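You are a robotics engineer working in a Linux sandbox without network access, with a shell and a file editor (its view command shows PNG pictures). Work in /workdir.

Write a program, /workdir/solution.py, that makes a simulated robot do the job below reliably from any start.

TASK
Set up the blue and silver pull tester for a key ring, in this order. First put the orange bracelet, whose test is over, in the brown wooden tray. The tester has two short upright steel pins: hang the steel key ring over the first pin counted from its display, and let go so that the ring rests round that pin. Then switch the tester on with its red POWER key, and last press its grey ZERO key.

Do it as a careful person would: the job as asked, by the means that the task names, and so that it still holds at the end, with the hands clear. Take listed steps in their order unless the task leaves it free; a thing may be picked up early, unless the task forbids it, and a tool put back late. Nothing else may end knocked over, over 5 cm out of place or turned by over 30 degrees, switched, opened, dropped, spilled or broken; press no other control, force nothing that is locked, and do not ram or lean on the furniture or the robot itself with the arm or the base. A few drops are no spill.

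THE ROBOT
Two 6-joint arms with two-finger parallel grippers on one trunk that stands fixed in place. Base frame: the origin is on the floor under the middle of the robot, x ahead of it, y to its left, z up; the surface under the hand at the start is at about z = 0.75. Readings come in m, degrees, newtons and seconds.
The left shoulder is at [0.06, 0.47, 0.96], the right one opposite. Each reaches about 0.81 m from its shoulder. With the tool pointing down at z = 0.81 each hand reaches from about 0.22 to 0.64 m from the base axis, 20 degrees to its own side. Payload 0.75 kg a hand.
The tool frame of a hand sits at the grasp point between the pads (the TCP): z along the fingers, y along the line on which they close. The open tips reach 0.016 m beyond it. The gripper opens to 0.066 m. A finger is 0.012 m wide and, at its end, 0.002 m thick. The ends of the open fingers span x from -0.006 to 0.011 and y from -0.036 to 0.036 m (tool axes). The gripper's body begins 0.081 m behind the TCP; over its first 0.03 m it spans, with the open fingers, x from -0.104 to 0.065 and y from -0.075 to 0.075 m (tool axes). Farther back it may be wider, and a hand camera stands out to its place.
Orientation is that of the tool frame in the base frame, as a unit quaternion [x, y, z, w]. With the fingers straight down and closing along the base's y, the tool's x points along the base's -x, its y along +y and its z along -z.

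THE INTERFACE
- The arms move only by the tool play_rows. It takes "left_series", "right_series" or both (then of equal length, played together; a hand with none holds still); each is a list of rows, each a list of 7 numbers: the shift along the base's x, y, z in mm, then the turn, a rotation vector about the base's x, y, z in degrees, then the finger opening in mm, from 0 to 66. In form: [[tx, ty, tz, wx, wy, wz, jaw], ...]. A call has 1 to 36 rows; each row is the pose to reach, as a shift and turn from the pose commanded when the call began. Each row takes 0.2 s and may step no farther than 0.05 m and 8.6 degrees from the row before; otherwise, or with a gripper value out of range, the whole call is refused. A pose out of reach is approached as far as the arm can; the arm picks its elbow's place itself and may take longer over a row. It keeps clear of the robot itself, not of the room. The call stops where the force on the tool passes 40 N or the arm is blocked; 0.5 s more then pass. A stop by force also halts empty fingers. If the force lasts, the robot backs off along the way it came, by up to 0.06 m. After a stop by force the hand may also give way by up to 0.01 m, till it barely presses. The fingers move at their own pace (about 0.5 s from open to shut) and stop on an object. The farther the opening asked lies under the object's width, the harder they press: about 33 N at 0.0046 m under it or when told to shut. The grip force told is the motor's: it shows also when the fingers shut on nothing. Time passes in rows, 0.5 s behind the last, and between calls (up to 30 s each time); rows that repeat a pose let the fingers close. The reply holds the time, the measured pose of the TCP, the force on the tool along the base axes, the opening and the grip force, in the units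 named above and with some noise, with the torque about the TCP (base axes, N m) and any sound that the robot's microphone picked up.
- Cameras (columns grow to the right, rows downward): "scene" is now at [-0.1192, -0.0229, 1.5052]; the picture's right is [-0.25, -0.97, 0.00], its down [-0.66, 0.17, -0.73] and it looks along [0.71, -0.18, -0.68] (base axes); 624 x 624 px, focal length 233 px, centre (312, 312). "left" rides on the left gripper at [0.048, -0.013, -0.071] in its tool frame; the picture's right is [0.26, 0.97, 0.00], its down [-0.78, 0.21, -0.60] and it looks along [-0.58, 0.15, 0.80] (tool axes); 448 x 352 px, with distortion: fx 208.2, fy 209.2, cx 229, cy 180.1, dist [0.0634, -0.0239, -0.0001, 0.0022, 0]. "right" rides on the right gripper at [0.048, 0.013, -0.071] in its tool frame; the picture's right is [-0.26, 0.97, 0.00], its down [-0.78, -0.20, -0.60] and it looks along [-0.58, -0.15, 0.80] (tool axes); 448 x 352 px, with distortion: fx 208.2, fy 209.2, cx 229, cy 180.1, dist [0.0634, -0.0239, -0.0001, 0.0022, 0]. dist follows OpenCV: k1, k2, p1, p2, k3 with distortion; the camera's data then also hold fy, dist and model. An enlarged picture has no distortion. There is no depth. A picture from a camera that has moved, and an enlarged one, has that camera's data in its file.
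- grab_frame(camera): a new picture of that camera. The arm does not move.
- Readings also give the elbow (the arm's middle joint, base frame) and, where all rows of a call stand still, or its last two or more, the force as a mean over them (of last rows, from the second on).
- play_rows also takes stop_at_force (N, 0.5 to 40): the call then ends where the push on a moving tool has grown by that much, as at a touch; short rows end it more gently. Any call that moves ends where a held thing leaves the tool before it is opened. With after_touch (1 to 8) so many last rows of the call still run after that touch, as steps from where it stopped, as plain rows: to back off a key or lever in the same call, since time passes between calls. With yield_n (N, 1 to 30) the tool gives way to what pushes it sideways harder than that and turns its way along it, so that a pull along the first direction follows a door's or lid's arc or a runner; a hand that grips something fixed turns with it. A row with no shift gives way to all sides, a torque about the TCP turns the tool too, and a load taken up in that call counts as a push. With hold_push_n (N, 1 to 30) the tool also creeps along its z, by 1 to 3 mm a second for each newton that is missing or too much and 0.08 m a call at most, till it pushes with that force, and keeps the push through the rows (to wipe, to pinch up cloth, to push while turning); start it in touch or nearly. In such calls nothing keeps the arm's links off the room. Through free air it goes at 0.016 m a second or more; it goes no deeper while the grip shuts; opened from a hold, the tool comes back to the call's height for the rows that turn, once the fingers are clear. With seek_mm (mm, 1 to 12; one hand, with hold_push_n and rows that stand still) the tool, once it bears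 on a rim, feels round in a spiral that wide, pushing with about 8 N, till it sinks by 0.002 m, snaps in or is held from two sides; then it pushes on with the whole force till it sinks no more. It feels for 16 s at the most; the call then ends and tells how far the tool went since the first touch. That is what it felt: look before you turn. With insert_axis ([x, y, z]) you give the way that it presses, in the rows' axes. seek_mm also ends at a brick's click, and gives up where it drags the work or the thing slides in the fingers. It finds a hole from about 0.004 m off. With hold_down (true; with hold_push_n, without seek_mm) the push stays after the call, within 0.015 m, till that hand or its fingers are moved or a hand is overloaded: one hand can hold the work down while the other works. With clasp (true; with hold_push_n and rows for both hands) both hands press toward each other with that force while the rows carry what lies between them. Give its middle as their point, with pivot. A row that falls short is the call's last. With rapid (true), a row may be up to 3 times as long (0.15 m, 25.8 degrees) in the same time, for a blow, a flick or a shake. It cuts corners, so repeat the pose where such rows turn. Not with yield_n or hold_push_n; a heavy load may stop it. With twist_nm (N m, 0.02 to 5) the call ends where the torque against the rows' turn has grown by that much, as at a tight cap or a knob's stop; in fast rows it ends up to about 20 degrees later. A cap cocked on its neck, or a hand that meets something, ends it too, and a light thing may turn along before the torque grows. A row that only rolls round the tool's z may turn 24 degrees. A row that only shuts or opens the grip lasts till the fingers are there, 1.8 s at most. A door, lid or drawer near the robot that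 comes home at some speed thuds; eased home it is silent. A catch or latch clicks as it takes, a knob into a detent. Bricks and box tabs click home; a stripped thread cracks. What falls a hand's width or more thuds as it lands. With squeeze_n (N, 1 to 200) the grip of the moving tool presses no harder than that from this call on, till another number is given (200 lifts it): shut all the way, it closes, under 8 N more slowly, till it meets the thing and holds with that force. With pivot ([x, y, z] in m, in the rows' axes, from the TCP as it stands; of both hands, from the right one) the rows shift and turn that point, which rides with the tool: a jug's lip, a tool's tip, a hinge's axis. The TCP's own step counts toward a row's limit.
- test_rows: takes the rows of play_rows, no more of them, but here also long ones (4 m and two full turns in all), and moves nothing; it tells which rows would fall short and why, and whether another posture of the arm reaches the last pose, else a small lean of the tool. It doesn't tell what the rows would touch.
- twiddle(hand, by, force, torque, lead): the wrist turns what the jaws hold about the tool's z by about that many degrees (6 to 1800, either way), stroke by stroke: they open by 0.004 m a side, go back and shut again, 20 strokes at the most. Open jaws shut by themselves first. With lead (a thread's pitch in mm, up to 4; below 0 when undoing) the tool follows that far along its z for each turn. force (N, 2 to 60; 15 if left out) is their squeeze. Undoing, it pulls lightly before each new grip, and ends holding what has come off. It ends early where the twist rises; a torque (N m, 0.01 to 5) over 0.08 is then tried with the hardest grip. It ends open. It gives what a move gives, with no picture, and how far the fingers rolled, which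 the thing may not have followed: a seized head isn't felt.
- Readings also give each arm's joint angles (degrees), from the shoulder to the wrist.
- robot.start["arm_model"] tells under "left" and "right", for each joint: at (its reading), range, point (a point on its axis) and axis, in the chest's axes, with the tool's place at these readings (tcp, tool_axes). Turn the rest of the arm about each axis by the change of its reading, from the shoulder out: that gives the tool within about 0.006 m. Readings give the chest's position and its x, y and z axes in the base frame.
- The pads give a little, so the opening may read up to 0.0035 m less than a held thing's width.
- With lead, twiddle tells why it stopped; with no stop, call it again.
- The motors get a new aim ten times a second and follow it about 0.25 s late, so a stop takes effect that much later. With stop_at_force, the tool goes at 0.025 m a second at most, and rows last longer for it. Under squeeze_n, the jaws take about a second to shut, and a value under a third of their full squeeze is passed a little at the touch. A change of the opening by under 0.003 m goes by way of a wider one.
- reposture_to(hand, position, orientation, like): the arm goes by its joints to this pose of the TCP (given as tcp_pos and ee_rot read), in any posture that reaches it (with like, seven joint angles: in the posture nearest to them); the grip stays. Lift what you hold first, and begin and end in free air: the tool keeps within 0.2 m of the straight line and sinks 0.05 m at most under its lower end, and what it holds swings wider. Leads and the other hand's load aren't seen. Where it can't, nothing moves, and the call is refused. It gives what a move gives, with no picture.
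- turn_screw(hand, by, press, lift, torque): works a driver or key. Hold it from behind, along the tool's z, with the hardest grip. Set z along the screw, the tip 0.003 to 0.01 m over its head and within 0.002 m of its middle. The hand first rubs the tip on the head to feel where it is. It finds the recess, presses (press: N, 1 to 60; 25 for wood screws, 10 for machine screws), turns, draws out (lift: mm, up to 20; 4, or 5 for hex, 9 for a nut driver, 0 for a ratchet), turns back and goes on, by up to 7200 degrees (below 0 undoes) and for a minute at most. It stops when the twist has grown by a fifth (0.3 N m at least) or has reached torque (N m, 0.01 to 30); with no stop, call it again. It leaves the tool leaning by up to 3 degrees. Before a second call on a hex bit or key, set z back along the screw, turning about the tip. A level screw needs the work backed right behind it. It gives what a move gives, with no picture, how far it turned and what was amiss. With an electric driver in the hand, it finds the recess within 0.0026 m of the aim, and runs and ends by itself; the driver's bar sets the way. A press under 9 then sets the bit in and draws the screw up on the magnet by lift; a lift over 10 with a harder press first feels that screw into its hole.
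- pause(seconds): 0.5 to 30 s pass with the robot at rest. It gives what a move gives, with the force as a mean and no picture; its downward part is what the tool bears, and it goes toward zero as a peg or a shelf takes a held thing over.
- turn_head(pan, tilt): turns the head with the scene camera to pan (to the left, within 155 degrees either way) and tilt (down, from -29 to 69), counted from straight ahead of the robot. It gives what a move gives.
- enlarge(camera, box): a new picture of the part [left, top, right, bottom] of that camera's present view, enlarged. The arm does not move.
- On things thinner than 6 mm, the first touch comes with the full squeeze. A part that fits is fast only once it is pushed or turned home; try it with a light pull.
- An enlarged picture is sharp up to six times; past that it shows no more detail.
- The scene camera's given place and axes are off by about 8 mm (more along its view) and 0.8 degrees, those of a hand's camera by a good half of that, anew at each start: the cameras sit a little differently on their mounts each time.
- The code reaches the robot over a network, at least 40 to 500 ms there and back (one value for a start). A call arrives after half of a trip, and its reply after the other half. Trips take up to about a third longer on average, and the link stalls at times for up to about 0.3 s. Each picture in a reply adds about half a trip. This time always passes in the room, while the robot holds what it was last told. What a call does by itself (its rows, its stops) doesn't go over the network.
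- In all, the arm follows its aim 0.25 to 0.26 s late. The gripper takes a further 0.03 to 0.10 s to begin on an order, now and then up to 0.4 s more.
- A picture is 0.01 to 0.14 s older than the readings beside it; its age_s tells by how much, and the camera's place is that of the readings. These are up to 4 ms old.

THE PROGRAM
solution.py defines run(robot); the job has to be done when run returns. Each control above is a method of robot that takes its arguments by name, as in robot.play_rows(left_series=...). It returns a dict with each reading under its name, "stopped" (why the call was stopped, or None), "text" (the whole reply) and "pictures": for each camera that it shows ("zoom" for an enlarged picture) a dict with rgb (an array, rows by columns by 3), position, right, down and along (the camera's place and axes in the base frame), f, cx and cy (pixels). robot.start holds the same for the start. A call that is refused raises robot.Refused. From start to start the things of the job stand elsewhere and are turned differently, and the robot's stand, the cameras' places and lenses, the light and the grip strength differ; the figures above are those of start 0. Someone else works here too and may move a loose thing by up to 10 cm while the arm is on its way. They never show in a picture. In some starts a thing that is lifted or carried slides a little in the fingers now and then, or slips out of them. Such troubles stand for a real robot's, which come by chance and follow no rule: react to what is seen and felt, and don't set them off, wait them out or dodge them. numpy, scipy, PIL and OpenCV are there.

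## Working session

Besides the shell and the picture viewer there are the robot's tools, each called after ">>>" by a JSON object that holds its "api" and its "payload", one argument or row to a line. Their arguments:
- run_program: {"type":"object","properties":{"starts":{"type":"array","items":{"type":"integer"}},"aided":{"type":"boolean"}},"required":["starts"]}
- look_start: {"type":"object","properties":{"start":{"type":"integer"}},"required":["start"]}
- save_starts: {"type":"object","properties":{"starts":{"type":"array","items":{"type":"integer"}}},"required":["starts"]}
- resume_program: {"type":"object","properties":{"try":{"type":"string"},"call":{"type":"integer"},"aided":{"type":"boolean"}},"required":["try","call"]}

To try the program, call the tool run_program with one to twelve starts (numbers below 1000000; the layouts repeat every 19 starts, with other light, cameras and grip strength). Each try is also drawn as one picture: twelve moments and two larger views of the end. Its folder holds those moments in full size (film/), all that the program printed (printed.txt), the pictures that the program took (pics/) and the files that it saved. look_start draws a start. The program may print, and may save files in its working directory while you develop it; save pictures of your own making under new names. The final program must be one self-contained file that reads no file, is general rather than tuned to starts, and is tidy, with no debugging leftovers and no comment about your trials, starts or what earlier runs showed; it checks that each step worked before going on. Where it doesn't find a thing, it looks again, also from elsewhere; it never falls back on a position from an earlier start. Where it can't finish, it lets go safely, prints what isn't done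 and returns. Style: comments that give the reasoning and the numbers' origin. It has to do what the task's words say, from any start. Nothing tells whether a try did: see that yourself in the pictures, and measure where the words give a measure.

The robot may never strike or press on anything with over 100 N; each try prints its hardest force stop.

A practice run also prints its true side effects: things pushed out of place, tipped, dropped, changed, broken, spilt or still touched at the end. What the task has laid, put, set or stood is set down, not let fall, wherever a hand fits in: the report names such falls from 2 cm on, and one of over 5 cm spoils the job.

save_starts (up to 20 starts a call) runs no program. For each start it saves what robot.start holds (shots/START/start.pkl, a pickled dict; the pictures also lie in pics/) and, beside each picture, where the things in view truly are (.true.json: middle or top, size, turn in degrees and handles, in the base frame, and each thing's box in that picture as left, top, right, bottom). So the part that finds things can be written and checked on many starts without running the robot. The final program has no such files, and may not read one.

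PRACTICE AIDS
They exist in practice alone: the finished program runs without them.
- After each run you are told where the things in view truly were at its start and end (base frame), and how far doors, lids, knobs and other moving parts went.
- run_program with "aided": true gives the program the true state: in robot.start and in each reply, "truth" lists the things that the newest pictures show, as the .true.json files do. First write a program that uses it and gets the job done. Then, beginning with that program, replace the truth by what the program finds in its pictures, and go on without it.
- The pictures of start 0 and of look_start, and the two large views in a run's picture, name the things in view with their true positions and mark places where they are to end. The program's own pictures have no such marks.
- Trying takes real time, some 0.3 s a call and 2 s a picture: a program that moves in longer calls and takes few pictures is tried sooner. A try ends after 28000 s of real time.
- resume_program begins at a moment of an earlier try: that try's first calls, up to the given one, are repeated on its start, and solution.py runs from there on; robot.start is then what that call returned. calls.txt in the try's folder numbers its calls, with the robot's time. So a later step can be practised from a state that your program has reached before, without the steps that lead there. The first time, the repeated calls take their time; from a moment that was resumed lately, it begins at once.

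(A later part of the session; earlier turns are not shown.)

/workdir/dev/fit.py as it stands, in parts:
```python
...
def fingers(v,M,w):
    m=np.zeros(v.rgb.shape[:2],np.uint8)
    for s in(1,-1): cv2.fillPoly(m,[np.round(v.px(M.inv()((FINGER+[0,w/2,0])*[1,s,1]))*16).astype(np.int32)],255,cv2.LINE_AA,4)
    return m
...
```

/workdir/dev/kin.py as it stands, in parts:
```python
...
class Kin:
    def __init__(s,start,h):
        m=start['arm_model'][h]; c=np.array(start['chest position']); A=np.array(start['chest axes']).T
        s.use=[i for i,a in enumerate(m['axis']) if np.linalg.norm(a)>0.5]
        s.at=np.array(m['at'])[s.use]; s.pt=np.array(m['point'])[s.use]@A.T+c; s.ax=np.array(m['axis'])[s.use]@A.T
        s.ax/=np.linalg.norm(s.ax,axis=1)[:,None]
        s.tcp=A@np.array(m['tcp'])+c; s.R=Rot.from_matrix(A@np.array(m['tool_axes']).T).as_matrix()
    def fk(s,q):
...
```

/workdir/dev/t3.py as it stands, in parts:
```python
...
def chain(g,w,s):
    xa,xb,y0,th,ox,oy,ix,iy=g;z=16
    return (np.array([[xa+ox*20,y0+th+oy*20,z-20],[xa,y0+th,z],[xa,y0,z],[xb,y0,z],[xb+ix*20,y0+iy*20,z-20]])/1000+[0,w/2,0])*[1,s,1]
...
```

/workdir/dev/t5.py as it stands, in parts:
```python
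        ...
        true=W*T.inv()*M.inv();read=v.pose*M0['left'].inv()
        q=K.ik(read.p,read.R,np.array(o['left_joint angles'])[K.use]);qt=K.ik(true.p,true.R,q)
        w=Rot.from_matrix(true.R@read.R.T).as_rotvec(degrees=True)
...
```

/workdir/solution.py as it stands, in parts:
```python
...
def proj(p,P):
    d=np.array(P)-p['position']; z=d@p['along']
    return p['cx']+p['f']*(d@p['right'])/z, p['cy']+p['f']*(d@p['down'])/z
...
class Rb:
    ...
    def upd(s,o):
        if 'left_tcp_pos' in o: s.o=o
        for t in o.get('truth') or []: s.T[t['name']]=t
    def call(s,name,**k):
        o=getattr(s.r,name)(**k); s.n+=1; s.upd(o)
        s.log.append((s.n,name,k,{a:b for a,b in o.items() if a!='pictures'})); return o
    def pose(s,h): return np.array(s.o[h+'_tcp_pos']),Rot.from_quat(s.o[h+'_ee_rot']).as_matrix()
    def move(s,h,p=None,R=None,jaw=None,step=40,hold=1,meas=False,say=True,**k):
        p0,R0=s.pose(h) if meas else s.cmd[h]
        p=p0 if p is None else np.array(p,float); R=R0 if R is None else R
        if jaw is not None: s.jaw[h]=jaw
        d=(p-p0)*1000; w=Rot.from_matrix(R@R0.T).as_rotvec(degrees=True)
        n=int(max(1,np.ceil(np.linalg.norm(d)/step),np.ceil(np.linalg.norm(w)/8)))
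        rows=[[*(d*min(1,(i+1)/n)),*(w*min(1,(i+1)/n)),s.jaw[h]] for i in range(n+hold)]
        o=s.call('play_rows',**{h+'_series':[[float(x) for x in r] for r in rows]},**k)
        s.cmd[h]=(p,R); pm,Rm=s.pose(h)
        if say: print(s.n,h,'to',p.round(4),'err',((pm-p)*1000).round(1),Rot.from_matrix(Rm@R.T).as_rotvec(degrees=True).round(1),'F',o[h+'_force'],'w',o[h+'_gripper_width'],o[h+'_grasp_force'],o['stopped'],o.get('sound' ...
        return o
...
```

View /workdir/pics/m.png

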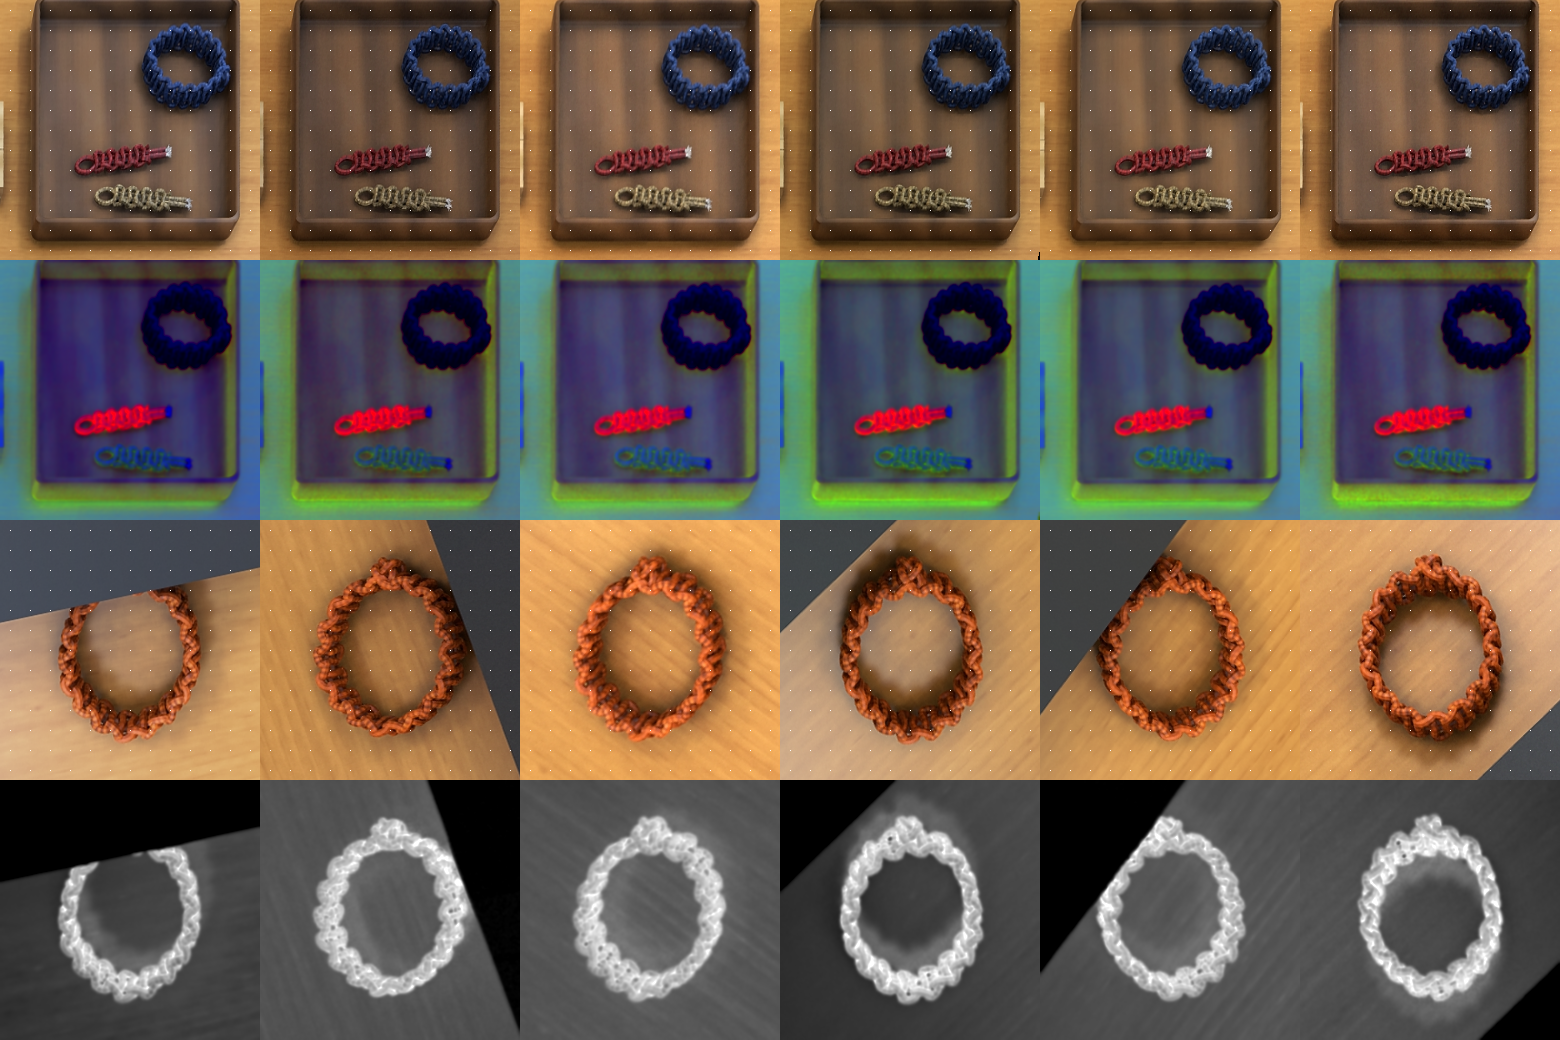

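```bash
cd /workdir; mkdir -p src; cat > src/a_core.py <<'E'
"""Set up the pull tester: bracelet into the tray, ring over the first pin, POWER, ZERO.

The ring may miss the pin by 5 mm at most, but the head camera is off by up to 20 mm on the
desk and the hands by several millimetres and degrees. So the tester, which is screwed down and
has crisp edges, serves as the common reference: a model of it is fitted to the pictures, which
corrects the head camera and each arm. Each hand camera is calibrated on its own fingertips.

Lengths are in mm and angles in degrees. Positions are in the base frame with z counted from
the desk. A hand's pose is that of the middle between the ends of its fingers, in the tool's axes.
"""
import cv2
import numpy as np
from scipy import ndimage
from scipy.optimize import least_squares
from scipy.spatial.transform import Rotation

DESK = np.array([0.0, 0.0, 750.0])      # as the job states it; the tester's fit takes up the rest
UP = np.array([0.0, 0.0, 1.0])

# The tester as boxes (x, y and z from, to) with their rough colours, measured in pictures. Its
# origin is on the desk under the first pin, x points away from its user, y toward its display.
WOOD, BLUE = (205, 150, 80), (60, 85, 115)
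TESTER_PARTS = {
    "foot": ((-60, 60, -183, 137, 0, 3.7), BLUE),
    "bed": ((-50, 50, -173, 56.5, 3, 17.9), BLUE),
    "deck": ((-50, 50, -173, 56.5, 17.9, 18), (175, 175, 180)),
    "console": ((-50, 50, 56.5, 128.6, 3, 43), BLUE),       # 46 high, but its edges are rounded
    "bezel": ((6, 38, 62, 124, 45.5, 46.2), (45, 45, 45)),
    "display": ((9, 35, 65, 121, 46.2, 46.3), (165, 180, 160)),
    "POWER": ((-32, -16, 97, 121, 46, 50), (190, 50, 50)),
    "ZERO": ((-32, -16, 65, 89, 46, 50), (105, 108, 112)),
}
DECK_Z, CONSOLE_Z, PIN_TOP, PIN_GAP = 18.0, 46.0, 46.0, 26.0

# The fingers' ends are 10 wide and lie 16 beyond the TCP, 4.5 toward the camera. FINGER is the
# outline of one as the hand camera sees it, with y counted outward from its pad.
TIP = np.array([4.5, 0.0, 16.0])
FINGER = np.array([[13.5, 80, -42], [13.5, 20, -42], [5, 1.5, 0], [5, 0, 0], [-5, 0, 0],
                   [-26, 5.4, -60], [-26, 5.4, -86], [-26, 80, -86]])
# Friction lets each joint trail its command. These are four fifths of the measured trail, so
# that making up for it does not overshoot.
TRAIL = np.array([0.13, 0.9, 0.4, 0.1, 0.25, 0.1])


class Trouble(Exception):
    """A step did not work; the text says what was seen or felt."""


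# ---------------------------------------------------------------------------------- geometry

class Pose:
    """A rigid motion: call it on points, multiply it to chain."""

    def __init__(self, axes, at):
        self.axes, self.at = np.asarray(axes, float), np.asarray(at, float)

    def __call__(self, points):
        return np.asarray(points) @ self.axes.T + self.at

    def __mul__(self, other):
        return Pose(self.axes @ other.axes, self(other.at))

    def inverse(self):
        return Pose(self.axes.T, -self.at @ self.axes)

    def shifted(self, by):
        return Pose(self.axes, self.at + by)

    def at_height(self, z):
        return Pose(self.axes, [*self.at[:2], z])


def turn(vector):
    return Rotation.from_rotvec(vector, degrees=True).as_matrix()


def turn_between(old, new):
    return Rotation.from_matrix(new @ old.T).as_rotvec(degrees=True)


def bearing(vector):
    return np.degrees(np.arctan2(vector[1], vector[0]))


def wrapped(angle):
    return (angle + 180) % 360 - 180


def apart(a, b):
    """Distance as seen from above."""
    return np.linalg.norm((np.asarray(a) - b)[..., :2], axis=-1)


def hand_axes(heading, lean):
    """Fingers that point down and by lean toward heading, close level, with the camera behind."""
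    return turn(UP * heading) @ turn([0, 180 - lean, 0])


def grid(half_x, half_y, step):
    """Level points round the origin, as rows (x) by columns (y) by 3."""
    x, y = (np.arange(-int(half / step), int(half / step) + 1) * step for half in (half_x, half_y))
    return np.stack([*np.meshgrid(x, y, indexing="ij"), np.zeros((len(x), len(y)))], -1)


# ---------------------------------------------------------------------------------- pictures

class View:
    """A picture without distortion, and its camera's pose. What is not seen reads as NaN."""

    def __init__(self, picture, pose=None):
        self.rgb = np.array(picture["rgb"], np.float32)
        self.focal = picture["f"]
        self.centre = np.array([picture["cx"], picture["cy"]]) - 0.5
        axes = Rotation.from_matrix(np.c_[picture["right"], picture["down"], picture["along"]])
        self.pose = pose or Pose(axes.as_matrix(), np.array(picture["position"]) * 1000 - DESK)

    def pixels(self, points):
        local = self.pose.inverse()(points)
        return local[..., :2] / np.maximum(local[..., 2:], 1.0) * self.focal + self.centre

    def rays(self, pixels):
        flat = (pixels - self.centre) / self.focal
        return np.concatenate([flat, np.ones_like(flat[..., :1])], -1) @ self.pose.axes.T

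    def read(self, pixels):
        return cv2.remap(self.rgb, np.clip(pixels, -9, 9999).astype(np.float32), None,
                         cv2.INTER_LINEAR, borderValue=(np.nan,) * 3)

    def colours(self, points):
        return self.read(self.pixels(points))


def tints(rgb):
    """log(red / green), log(green / blue) and log(green): brightness leaves the first two alone."""
    red, green, blue = np.moveaxis(np.log(rgb + 8), -1, 0)
    return red - green, green - blue, green


def best_match(image, template):
    """How well the template fits at best, and how many rows and columns off the middle."""
    scores = cv2.matchTemplate(np.float32(image), np.float32(template), cv2.TM_CCOEFF_NORMED)
    best = np.unravel_index(scores.argmax(), scores.shape)
    return scores[best], np.array(best) - np.array(scores.shape) // 2


class Model:
    """A thing made of coloured boxes that stands on the desk, to be fitted to pictures."""

    def __init__(self, parts):
        boxes = np.array([box for box, _ in parts], float)
        self.low, self.high = boxes[:, 0::2], boxes[:, 1::2]
        self.paint = np.array([colour for _, colour in parts] + [WOOD], float)
        points, tangents = [], []
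        for low, high in zip(self.low, self.high):
            for axis in np.nonzero(high - low > 9)[0]:
                for sides in ((0, 0, 0), (0, 0, 1), (0, 1, 0), (0, 1, 1)):
                    corner = np.where(np.roll(sides, axis), high, low)
                    for run in np.arange(2.5, (high - low)[axis] - 2, 2.5):
                        points.append(corner + np.eye(3)[axis] * run)
                        tangents.append(np.eye(3)[axis])
        self.points, self.tangents = np.array(points), np.array(tangents)

    def cast(self, place, eye, rays):
        """The colour that each ray meets, and after how many of its lengths."""
        eye, rays = place.inverse()(eye), (rays @ place.axes)[..., None, :] + 1e-12
        one, two = (self.low - eye) / rays, (self.high - eye) / rays
        enter, leave = np.minimum(one, two).max(-1), np.maximum(one, two).min(-1)
        enter = np.where((enter <= leave) & (enter > 0), enter, np.inf)
        depth = enter.min(-1)
        return self.paint[np.where(np.isfinite(depth), enter.argmin(-1), -1)], depth

    def match(self, view, place, middle, half, search, step):
        """Slide the model's look round its point middle over the view: (score, level shift)."""
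        def contrast(rgb):
            red, yellow, light = tints(np.where(np.isnan(rgb), 100, rgb))
            return np.dstack([2 * red, 2 * yellow, light])

        eye, middle = view.pose.at, place(middle)
        look, _ = self.cast(place, eye, grid(half, half, step) + middle - eye)
        seen = view.colours(grid(half + search, half + search, step) + middle)
        score, offset = best_match(contrast(seen), contrast(look))
        return score, np.array([*offset, 0]) * step

    def edges(self, view, place, reach):
        """Seek the visible edges within reach pixels: points, normals, pixels found, how many sought."""
        points = place(self.points)
        pixels = view.pixels(points)
        along = view.pixels(place(self.points + self.tangents)) - pixels
        normals = along[:, ::-1] * [-1, 1] / (np.linalg.norm(along, axis=1, keepdims=True) + 1e-9)
        casts = [self.cast(place, view.pose.at, view.rays(pixels + normals * side))
                 for side in (-2, -0.3, 0, 0.3, 2)]
        (far_a, _), (near_a, _), (_, depth), (near_b, _), (far_b, _) = casts
        steps = np.arange(-reach - 1.5, reach + 1.6, 0.5)
        across = view.read(pixels[:, None] + normals[:, None] * steps[:, None])
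        # An edge is of use if nothing hides it and it parts two colours, each 2 pixels wide.
        use = ((depth > view.pose.inverse()(points)[:, 2] - 0.5) & np.isfinite(across).all((1, 2))
               & (far_a == near_a).all(1) & (far_b == near_b).all(1) & (near_a != near_b).any(1))
        points, pixels, normals, across = points[use], pixels[use], normals[use], across[use]
        expected = (near_b - near_a)[use]
        size = np.linalg.norm(expected, axis=1)
        change, steps = across[:, 4:] - across[:, :-4], steps[2:-2]
        right = np.einsum("nkc,nc->nk", change, expected / size[:, None])
        strength = right - 0.7 * np.sqrt(np.maximum((change ** 2).sum(-1) - right ** 2, 0))
        peak = (strength * np.exp(-0.5 * (steps / reach) ** 2))[:, 1:-1].argmax(1) + 1
        before, top, after = (strength[np.arange(len(peak)), peak + k] for k in (-1, 0, 1))
        between = 0.25 * (before - after) / np.minimum(before - 2 * top + after, -1e-6)
        found = pixels + normals * (steps[peak] + np.clip(between, -0.5, 0.5))[:, None]
        clear = top > 0.12 * size
        return points[clear], normals[clear], found[clear], len(points)

    def fit(self, view, arrange, spread, reaches):
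        """Find the numbers that lay the model's edges on the picture's: (numbers, share that fit).

        arrange(numbers) gives the camera's pose and the model's place; spread tells how far from
        zero each number is likely to be.
        """
        def misses(numbers):
            view.pose, moved = arrange(numbers)
            return ((view.pixels(moved(local)) - found) * normals).sum(1)

        def costs(numbers):
            # Errors run alike along an edge, so all points count as 30, each good to 0.4 pixels.
            miss, scale = misses(numbers), reach / 4
            robust = np.sign(miss) * scale * np.sqrt(np.log1p((miss / scale) ** 2))
            return np.r_[robust * np.sqrt(30 / len(miss)) / 0.4, numbers / spread]

        numbers = np.zeros(len(spread))
        for reach in reaches:
            view.pose, place = arrange(numbers)
            points, normals, found, sought = self.edges(view, place, reach)
            if len(points) < 60:
                return numbers, 0.0
            local = place.inverse()(points)
            numbers = least_squares(costs, numbers, method="lm", x_scale=spread, max_nfev=150).x
        return numbers, (np.abs(misses(numbers)) < 1).sum() / sought


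TESTER = Model(list(TESTER_PARTS.values()))


def top_of(part):
    x0, x1, y0, y1, _, z1 = TESTER_PARTS[part][0]
    return np.array([(x0 + x1) / 2, (y0 + y1) / 2, z1])


E
cat > src/c_arm.py <<'E'
# -------------------------------------------------------------------------------------- arms

class Chain:
    """An arm's kinematics, from the robot's own model of it."""

    def __init__(self, start, side):
        model = start["arm_model"][side]
        chest = Pose(np.transpose(start["chest axes"]), np.array(start["chest position"]) * 1000 - DESK)
        self.real = np.linalg.norm(model["axis"], axis=1) > 0.5      # one listed joint is a dummy
        self.angles = np.array(model["at"])[self.real]
        self.limits = np.array(model["range"])[self.real].T
        self.points = chest(np.array(model["point"]) * 1000)[self.real]
        self.axes = (np.array(model["axis"]) @ chest.axes.T)[self.real]
        axes = Rotation.from_matrix(np.transpose(model["tool_axes"])).as_matrix()
        self.tip = chest * Pose(axes, np.array(model["tcp"]) * 1000 + axes @ TIP)
        self.shoulder = self.points[1]

    def forward(self, angles):
        """The hand's pose, and its shift and turn for a degree at each joint."""
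        link, axes, points = Pose(np.eye(3), np.zeros(3)), [], []
        for axis, point, turned in zip(self.axes, self.points,
                                       turn(self.axes * (angles - self.angles)[:, None])):
            axes.append(link.axes @ axis)
            points.append(link(point))
            link = link * Pose(turned, point - turned @ point)
        pose = link * self.tip
        return pose, np.c_[np.radians(np.cross(axes, pose.at - points)), axes].T

    def solve(self, goal, angles):
        """The joint angles for a pose, by damped Newton steps from the given ones."""
        for _ in range(25):
            pose, rates = self.forward(angles)
            error = np.r_[goal.at - pose.at, turn_between(pose.axes, goal.axes)]
            if np.abs(error).max() < 0.01:
                break
            step = np.linalg.solve(rates.T @ rates + 0.003 * np.eye(6), rates.T @ error)
            angles = np.clip(angles + step * min(1, 20 / np.abs(step).max()), *self.limits)
        return angles


class Arm:
    """One arm with its gripper and camera. Its poses are true ones, as far as they are known."""

    def __init__(self, robot, side):
        self.robot, self.side = robot, side
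        self.chain = Chain(robot.start, side)
        self.take(robot.start)
        self.jaw = 66.0
        self.trail = np.zeros(6)                            # each joint's command minus its reading
        self.error = Pose(np.eye(3), np.zeros(3))           # turn and shift from read to true
        self.mount = self.read.inverse() * View(robot.start["pictures"][side]).pose
        self.calibrated = False

    def take(self, reply):
        axes = Rotation.from_quat(reply[self.side + "_ee_rot"]).as_matrix()
        self.read = Pose(axes, np.array(reply[self.side + "_tcp_pos"]) * 1000 - DESK + axes @ TIP)
        self.angles = self.chain.solve(self.read, np.array(reply[self.side + "_joint angles"])[self.chain.real])
        self.width = reply[self.side + "_gripper_width"] * 1000
        self.upward_force = reply[self.side + "_force"][2]

    @property
    def pose(self):
        return Pose(self.error.axes @ self.read.axes, self.read.at + self.error.at)

    def outward(self, point):
        """The heading from the shoulder to a point."""
        return bearing(point - self.chain.shoulder)

    def plan(self, goals, step):
        """Rows along straight lines through the goals, with the joint angles and trail after each.

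        A joint that changes direction stands still until its command has crossed twice its
        trail, which is 20 mm at the hand for the shoulder. So the rows lead each joint by its trail.
        """
        angles, trail, start = self.angles, self.trail, self.read
        origin = self.chain.forward(angles + trail)[0]
        plan = []
        for goal in goals:
            end = Pose(self.error.axes.T @ goal.axes, goal.at - self.error.at)
            shift, swing = end.at - start.at, turn_between(start.axes, end.axes)
            # 4.5 degrees of the 8.6 that a row may turn leave room for the lead to change sides.
            count = int(max(np.linalg.norm(shift) / step, np.linalg.norm(swing) / 4.5)) + 1
            for share in np.arange(1, count + 1) / count:
                on_line = Pose(turn(swing * share) @ start.axes, start.at + shift * share)
                angles, earlier = self.chain.solve(on_line, angles), angles
                trail = np.clip(trail + 15 * (angles - earlier), -TRAIL, TRAIL)
                plain, led = self.chain.forward(angles)[0], self.chain.forward(angles + trail)[0]
                row = [*(on_line.at + led.at - plain.at - origin.at),
                       *turn_between(origin.axes, led.axes @ plain.axes.T @ on_line.axes), self.jaw]
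                plan.append(([float(number) for number in row], angles, trail))
            start = end
        return plan

    def play(self, rows, **options):
        reply = self.robot.play_rows(**{self.side + "_series": rows}, **options)
        self.take(reply)
        if reply["stopped"]:
            self.trail = np.zeros(6)
            raise Trouble(reply["stopped"])

    def move(self, *goals, step=25):
        """One go through the goals. A call has 36 rows at most, and the last one lets the arm settle."""
        for goal in goals:
            for _ in range(3):
                plan = self.plan([goal], step)
                row, angles, trail = plan[:35][-1]
                self.play([row for row, _, _ in plan[:35]] + [row])
                self.trail = np.clip(trail + angles - self.angles, -TRAIL, TRAIL)
                if len(plan) <= 35:
                    break

    def settle(self, goal, within, step=25):
        """Move, and correct until the readings are within so many mm of the goal."""
        for _ in range(6):
            self.move(goal, step=step)
            off = np.linalg.norm((self.pose.at - goal.at) * [1, 1, 0.6])
            if off < within and np.linalg.norm(turn_between(self.pose.axes, goal.axes)) < 0.6 * within:
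                return
        if off > within + 4:
            raise Trouble(f"the {self.side} hand stays {off:.0f} mm from its aim")

    def touch_down(self, goal, beyond):
        """Sink on to the goal until something bears the hand; whether it did by beyond mm under it.

        Friction hides a light touch in the force reading, so a touch is known by the hand falling
        behind its steps while the force grows. The arm presses with about 3 N for each mm of that.
        """
        free_force, behind = self.upward_force, 0.0
        for _ in range(40):
            height = self.pose.at[2]
            if height < goal.at[2] - beyond:
                break
            stride = np.clip((height - goal.at[2]) / 2.5, 1.5, 6)
            self.move(goal.at_height(height - stride))
            behind = max(0.0, 0.8 * behind + stride - (height - self.pose.at[2]))
            if behind > 5 or (behind > 1.2 and self.upward_force > free_force + 3.5):
                return True
            if behind < 0.5:
                free_force = self.upward_force
        return False

    def grip(self, jaw):
        self.jaw = float(jaw)
        self.play([[0.0] * 6 + [self.jaw]] * 4)

    def finger_mask(self, view, pose):
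        mask = np.zeros(view.rgb.shape[:2], np.uint8)
        for side in (1, -1):
            outline = view.pixels(pose((FINGER + [0, self.width / 2, 0]) * [1, side, 1]))
            cv2.fillPoly(mask, [np.int32(np.round(outline * 16))], 255, cv2.LINE_AA, 4)
        return mask

    def picture(self, box):
        reply = self.robot.enlarge(camera=self.side, box=list(box))
        return View(reply["pictures"]["zoom"], self.pose * self.mount)

    def look(self, box=(0, 0, 448, 352)):
        """A picture of the hand camera, with the fingers blanked out."""
        view = self.picture(box)
        view.rgb[ndimage.binary_dilation(self.finger_mask(view, self.pose), iterations=2)] = np.nan
        return view

    def find_mount(self):
        """Shift the camera on its mount until both fingertips are drawn where they are seen.

        Its turn on the mount is under half a degree, which the shift takes up near the fingers.
        """
        view, pose = self.picture((100, 45, 356, 246)), self.pose
        tips = pose([[0, self.width / 2, 0], [0, -self.width / 2, 0]])
        seen, mount = np.log(cv2.GaussianBlur(view.rgb[..., 0], (0, 0), 0.7) + 40), self.mount

        def misses(place):
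            view.pose = pose * Pose(mount.axes, place)
            return (view.pixels(tips) - found).ravel()

        for reach in (55, 4):       # 55 pixels are 15 mm, three times the stated error
            drawn, found, worst = 255 - self.finger_mask(view, pose), [], 1.0
            for tip in view.pixels(tips):
                score, offset = best_match(cv2.getRectSubPix(seen, (57 + 2 * reach,) * 2, tuple(tip)),
                                           cv2.getRectSubPix(drawn, (57, 57), tuple(tip)))
                found.append(tip + offset[::-1])
                worst = min(worst, score)
            mount = Pose(mount.axes, least_squares(misses, mount.at).x)
        if worst < 0.85 or np.abs(misses(mount.at)).max() > 3:
            return False
        self.mount = mount
        return True

    def locate(self, tester):
        """Correct the arm's error by how its camera sees the tester: (view, whether that worked)."""
        view, pose = self.look(), self.pose
        # The stated error is some mm and up to 6 degrees; between postures it changes far less.
        spread, reaches = np.repeat([2.5, 0.6], 3), (5, 3, 2)
        if not self.calibrated:
            spread, reaches = np.repeat([20.0, 5.0], 3), (10, 8, 6, 4, 3, 2, 2)
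            pose = pose.shifted(-TESTER.match(view, tester, top_of("console"), 58, 52, 1.5)[1])

        def corrected(numbers):
            return Pose(turn(numbers[3:]) @ pose.axes, pose.at + numbers[:3])

        numbers, share = TESTER.fit(view, lambda n: (corrected(n) * self.mount, tester), spread, reaches)
        worked = share > 0.7 and np.abs(numbers / spread).max() < 3.5
        if worked:
            true = corrected(numbers)
            self.error = Pose(true.axes @ self.read.axes.T, true.at - self.read.at)
        view.pose = self.pose * self.mount
        return view, worked


E
cat > dev/hooks.py <<'E'

# ---- dev hooks
import pickle as _pk, time as _tm
np.set_printoptions(suppress=True, precision=1, linewidth=220)
_LOG=open('log.txt','w')
def dbg(*a): print(*a,file=_LOG,flush=True)
class _Rec:
    def __init__(s,robot): s._r=robot; s.start=robot.start; s.Refused=robot.Refused; s.log=[('start',{},robot.start)]; s.truth={}; s._t(robot.start)
    def _t(s,o):
        for t in o.get('truth') or []: s.truth[t['name']]=t
    def __getattr__(s,n):
        def f(**k):
            o=getattr(s._r,n)(**k); s.log.append((n,k,o)); s._t(o)
            if o.get('stopped'): dbg('   STOPPED',len(s.log)-1,o['stopped'])
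            for key in o:
                if 'sound' in key or 'heard' in key: dbg('   SOUND',len(s.log)-1,o[key])
            return o
        return f
_R=[None]
def _n(): return len(_R[0].log)-1
def _wrap(cls,name,show):
    f=getattr(cls,name)
    def g(self,*a,**k):
        r=f(self,*a,**k); dbg(_n(),name,*show(self,r,*a,**k)); return r
    setattr(cls,name,g)
_wrap(Arm,'move',lambda s,r,*g,**k:(s.side[0],g[-1].at,'err',s.pose.at-g[-1].at,turn_between(g[-1].axes,s.pose.axes),'Fz',s.upward_force,'w %.1f'%s.width,'q',s.angles.round().astype(int)))
_wrap(Arm,'grip',lambda s,r,*a,**k:(a,'w %.1f'%s.width,s.pose.at,'Fz',s.upward_force))
_wrap(Arm,'touch_down',lambda s,r,*a,**k:(r,s.pose.at))
_wrap(Arm,'find_mount',lambda s,r:(r,s.mount.at))
_wrap(Arm,'locate',lambda s,r,*a:(r[1],s.error.at,turn_between(np.eye(3),s.error.axes)))
_wrap(Model,'fit',lambda s,r,*a:(r[0],'%.2f'%r[1]))
_run=run
def run(robot):
    _R[0]=rec=_Rec(robot)
    try: _run(rec)
    finally:
        dbg('cpu',_tm.process_time()); _pk.dump(rec.log,open('rec.pkl','wb'))
E
cat > dev/exp1.py <<'E'
def run(robot):
    T=robot.truth
    def tr(n): t=T[n]; return np.array(t.get('centre',t.get('top')))*1000-DESK
    tester=Pose(np.eye(3),tr('tester pins')+[0,13,-18])
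    L,R=Arm(robot,'left'),Arm(robot,'right')
    R.move(Pose(hand_axes(0,0),[300,-560,300]))
    robot.turn_head(pan=0,tilt=52)
    sc=View(robot.grab_frame(camera='scene')['pictures']['scene'])
    def zoom(P,h=40):
        u=sc.pixels(P); robot.enlarge(camera='scene',box=[int(u[0]-h),int(u[1]-h),int(u[0]+h),int(u[1]+h)])
    L.jaw=50.
    L.move(Pose(hand_axes(-50,-12),tester([-190,60,130])))
    L.find_mount()
    L.jaw=66.
    lean=14
    L.move(Pose(hand_axes(-70,lean),tester([-40,130,110])))
    L.locate(tester);L.calibrated=True;L.locate(tester)
    for x,az,le in ((222,-30,8),(222,-90,8),(222,-130,8),(205,-160,15),(240,-90,8),(240,-50,8)):
        rows=[L.plan([Pose(hand_axes(az,le),[x,30,z])],50)[-1][0] for z in (110,0)]
        o=robot.test_rows(left_series=rows); dbg(x,az,le,{k:v for k,v in o.items() if k not in('truth','text')})
    ring=tr('large key ring');A=hand_axes(-50,lean)
    L.move(Pose(A,ring+UP*100))
    L.settle(Pose(A,ring+UP*40),3)
    L.locate(tester)
    ring=tr('large key ring');g=Pose(A,ring-A[:,0]*1.5).at_height(1.2)
    L.jaw=46.
    L.settle(g.at_height(12),1)
    L.touch_down(g,6)
    L.look((140,70,320,211))
    L.grip(0)
    L.look((140,70,320,211))
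    L.move(g.at_height(30),step=8)
    L.look((140,70,320,211));dbg('ring',T['large key ring'],L.pose.inverse()(tr('large key ring')))
    A=hand_axes(-70,lean);g=Pose(A,tester([0,2,19.2])-A[:,0]*1.5)
    L.move(L.pose.at_height(60))
    L.move(g.shifted([-40,0,40]))
    L.locate(tester)
    L.settle(g.at_height(56),1)
    L.locate(tester)
    L.settle(g.at_height(52),1)
    L.look((140,70,320,211));dbg('ring',T['large key ring'],L.pose.inverse()(tr('large key ring')))
    zoom(tester([0,30,30]))
    L.touch_down(g,5)
    L.look((140,70,320,211))
    L.grip(41)
    L.move(g.at_height(70),step=8)
    L.look((112,0,336,176))
    L.jaw=66.
    L.move(g.at_height(100))
    dbg('ring',T['large key ring'],tester.inverse()(tr('large key ring')))
    for key in('POWER','ZERO'):
        g=Pose(hand_axes(-45,0),tester(top_of(key)))
        L.jaw=66.
        L.settle(g.shifted(UP*50),3)
        L.locate(tester)
        L.jaw=0.
        L.settle(g.shifted(UP*12),1)
        L.touch_down(g,7)
        L.look()
        L.move(g.shifted(UP*50))
        L.grip(66)
        L.locate(tester)
    L.move(g.shifted([-100,150,200]))
    zoom(tester([0,30,30]))
E
cat src/a_core.py src/c_arm.py dev/exp1.py dev/hooks.py > solution.py; python3 -c "import solution"; rm -f log.txt
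```

```text
(no output)
```

>>> {"api": "run_program", "payload": {
  "starts": [0],
  "aided": true
}}

```text
start 0: the program crashed; ended at 41 s after 37 calls; force stops 1, the hardest at 40 N; side effects: ring is still touched; picture: runs/006_start0/film.png
truly, at the start (base frame, m): orange bracelet middle [0.328, -0.331, 0.759], turned -5.0 degrees; wooden tray top [0.665, -0.38, 0.754], turned -90.0 degrees; large key ring middle [0.367, 0.013, 0.752], turned 179.0 degrees; tester pins top [0.475, -0.02, 0.768], turned -90.0 degrees; tester power key middle [0.451, 0.102, 0.798], slid to -0.0 (shut 0.0, open 0.002); tester zero key middle [0.451, 0.07, 0.798], slid to -0.0 (shut 0.0, open 0.002); tester slide middle [0.475, -0.103, 0.789], slid to -0.0 (shut 0.0, open 0.045); counter clear key middle [0.456, -0.264, 0.787], slid to -0.0 (shut 0.0, open 0.002); counter add key middle [0.456, -0.296, 0.787], slid to -0.0 (shut 0.0, open 0.002); tally counter middle [0.47, -0.28, 0.767], turned -90.0 degrees; fuser plunger middle [0.55, 0.23, 0.886], slid to -0.0 (shut 0.0, open 0.022); jig slider middle [0.635, -0.1, 0.783], slid to 0.0 (shut 0.0, open 0.08); blue zip pull middle [0.435, 0.288, 0.754], turned -85.0 degrees; black buckle middle [0.478, -0.416, 0.754], turned -20.0 degrees; bracelet jig middle [0.635, -0.08, 0.784], turned -90.0 degrees; cord end fuser middle [0.55, 0.3, 0.813], turned -90.0 degrees
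truly, at the end (base frame, m): orange bracelet middle [0.328, -0.331, 0.759], turned -5.0 degrees; wooden tray top [0.665, -0.38, 0.754], turned -90.0 degrees; large key ring middle [0.473, -0.006, 0.796], turned 160.0 degrees; tester pins top [0.475, -0.02, 0.768], turned -90.0 degrees; tester power key middle [0.451, 0.102, 0.798], slid to -0.0 (shut 0.0, open 0.002); tester zero key middle [0.451, 0.07, 0.798], slid to -0.0 (shut 0.0, open 0.002); tester slide middle [0.475, -0.103, 0.789], slid to -0.0 (shut 0.0, open 0.045); bracelet jig middle [0.635, -0.08, 0.784], turned -90.0 degrees; jig slider middle [0.635, -0.1, 0.783], slid to 0.0 (shut 0.0, open 0.08); counter clear key middle [0.456, -0.264, 0.787], slid to -0.0 (shut 0.0, open 0.002); fuser plunger middle [0.55, 0.23, 0.886], slid to -0.0 (shut 0.0, open 0.022); tally counter middle [0.47, -0.28, 0.767], turned -90.0 degrees; counter add key middle [0.456, -0.296, 0.787], slid to -0.0 (shut 0.0, open 0.002); charging pad cord middle [0.76, 0.033, 0.759]; charging pad middle [0.745, -0.12, 0.755], turned -90.0 degrees; blue zip pull middle [0.435, 0.288, 0.754], turned -85.0 degrees
truly, parts that move: tester power key slides from 0 (shut) to 2 (open) mm: -0 at the start, -0 to -0 on the way, -0 at the end; tester zero key slides from 0 (shut) to 2 (open) mm: -0 at the start, -0 to -0 on the way, -0 at the end; tester slide slides from 0 (shut) to 45 (open) mm: -0 at the start, -0 to -0 on the way, -0 at the end; counter clear key slides from 0 (shut) to 2 (open) mm: -0 at the start, -0 to -0 on the way, -0 at the end; counter add key slides from 0 (shut) to 2 (open) mm: -0 at the start, -0 to -0 on the way, -0 at the end; fuser plunger slides from 0 (shut) to 22 (open) mm: -0 at the start, -0 to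 -0 on the way, -0 at the end; jig slider slides from 0 (shut) to 80 (open) mm: 0 at the start, 0 to 0 on the way, 0 at the end
Traceback (most recent call last):
  File "solution.py", line 553, in run
    try: _run(rec)
         ~~~~^^^^^
  File "solution.py", line 492, in run
    L.settle(g.at_height(56),1)
    ~~~~~~~~^^^^^^^^^^^^^^^^^^^
  File "solution.py", line 360, in settle
    self.move(goal, step=step)
    ~~~~~~~~~^^^^^^^^^^^^^^^^^
  File "solution.py", line 542, in g
    r=f(self,*a,**k); dbg(_n(),name,*show(self,r,*a,**k)); return r
  File "solution.py", line 352, in move
    self.play([row for row, _, _ in plan[:35]] + [row])
    ~~~~~~~~~^^^^^^^^^^^^^^^^^^^^^^^^^^^^^^^^^^^^^^^^^^
  File "solution.py", line 344, in play
    raise Trouble(reply["stopped"])
<run_path>.Trouble: stopped in row 2 (left hand): the force on the tool passed its limit at 40 N (the readings are from after the stop); the commanded pose is now the measured one
```

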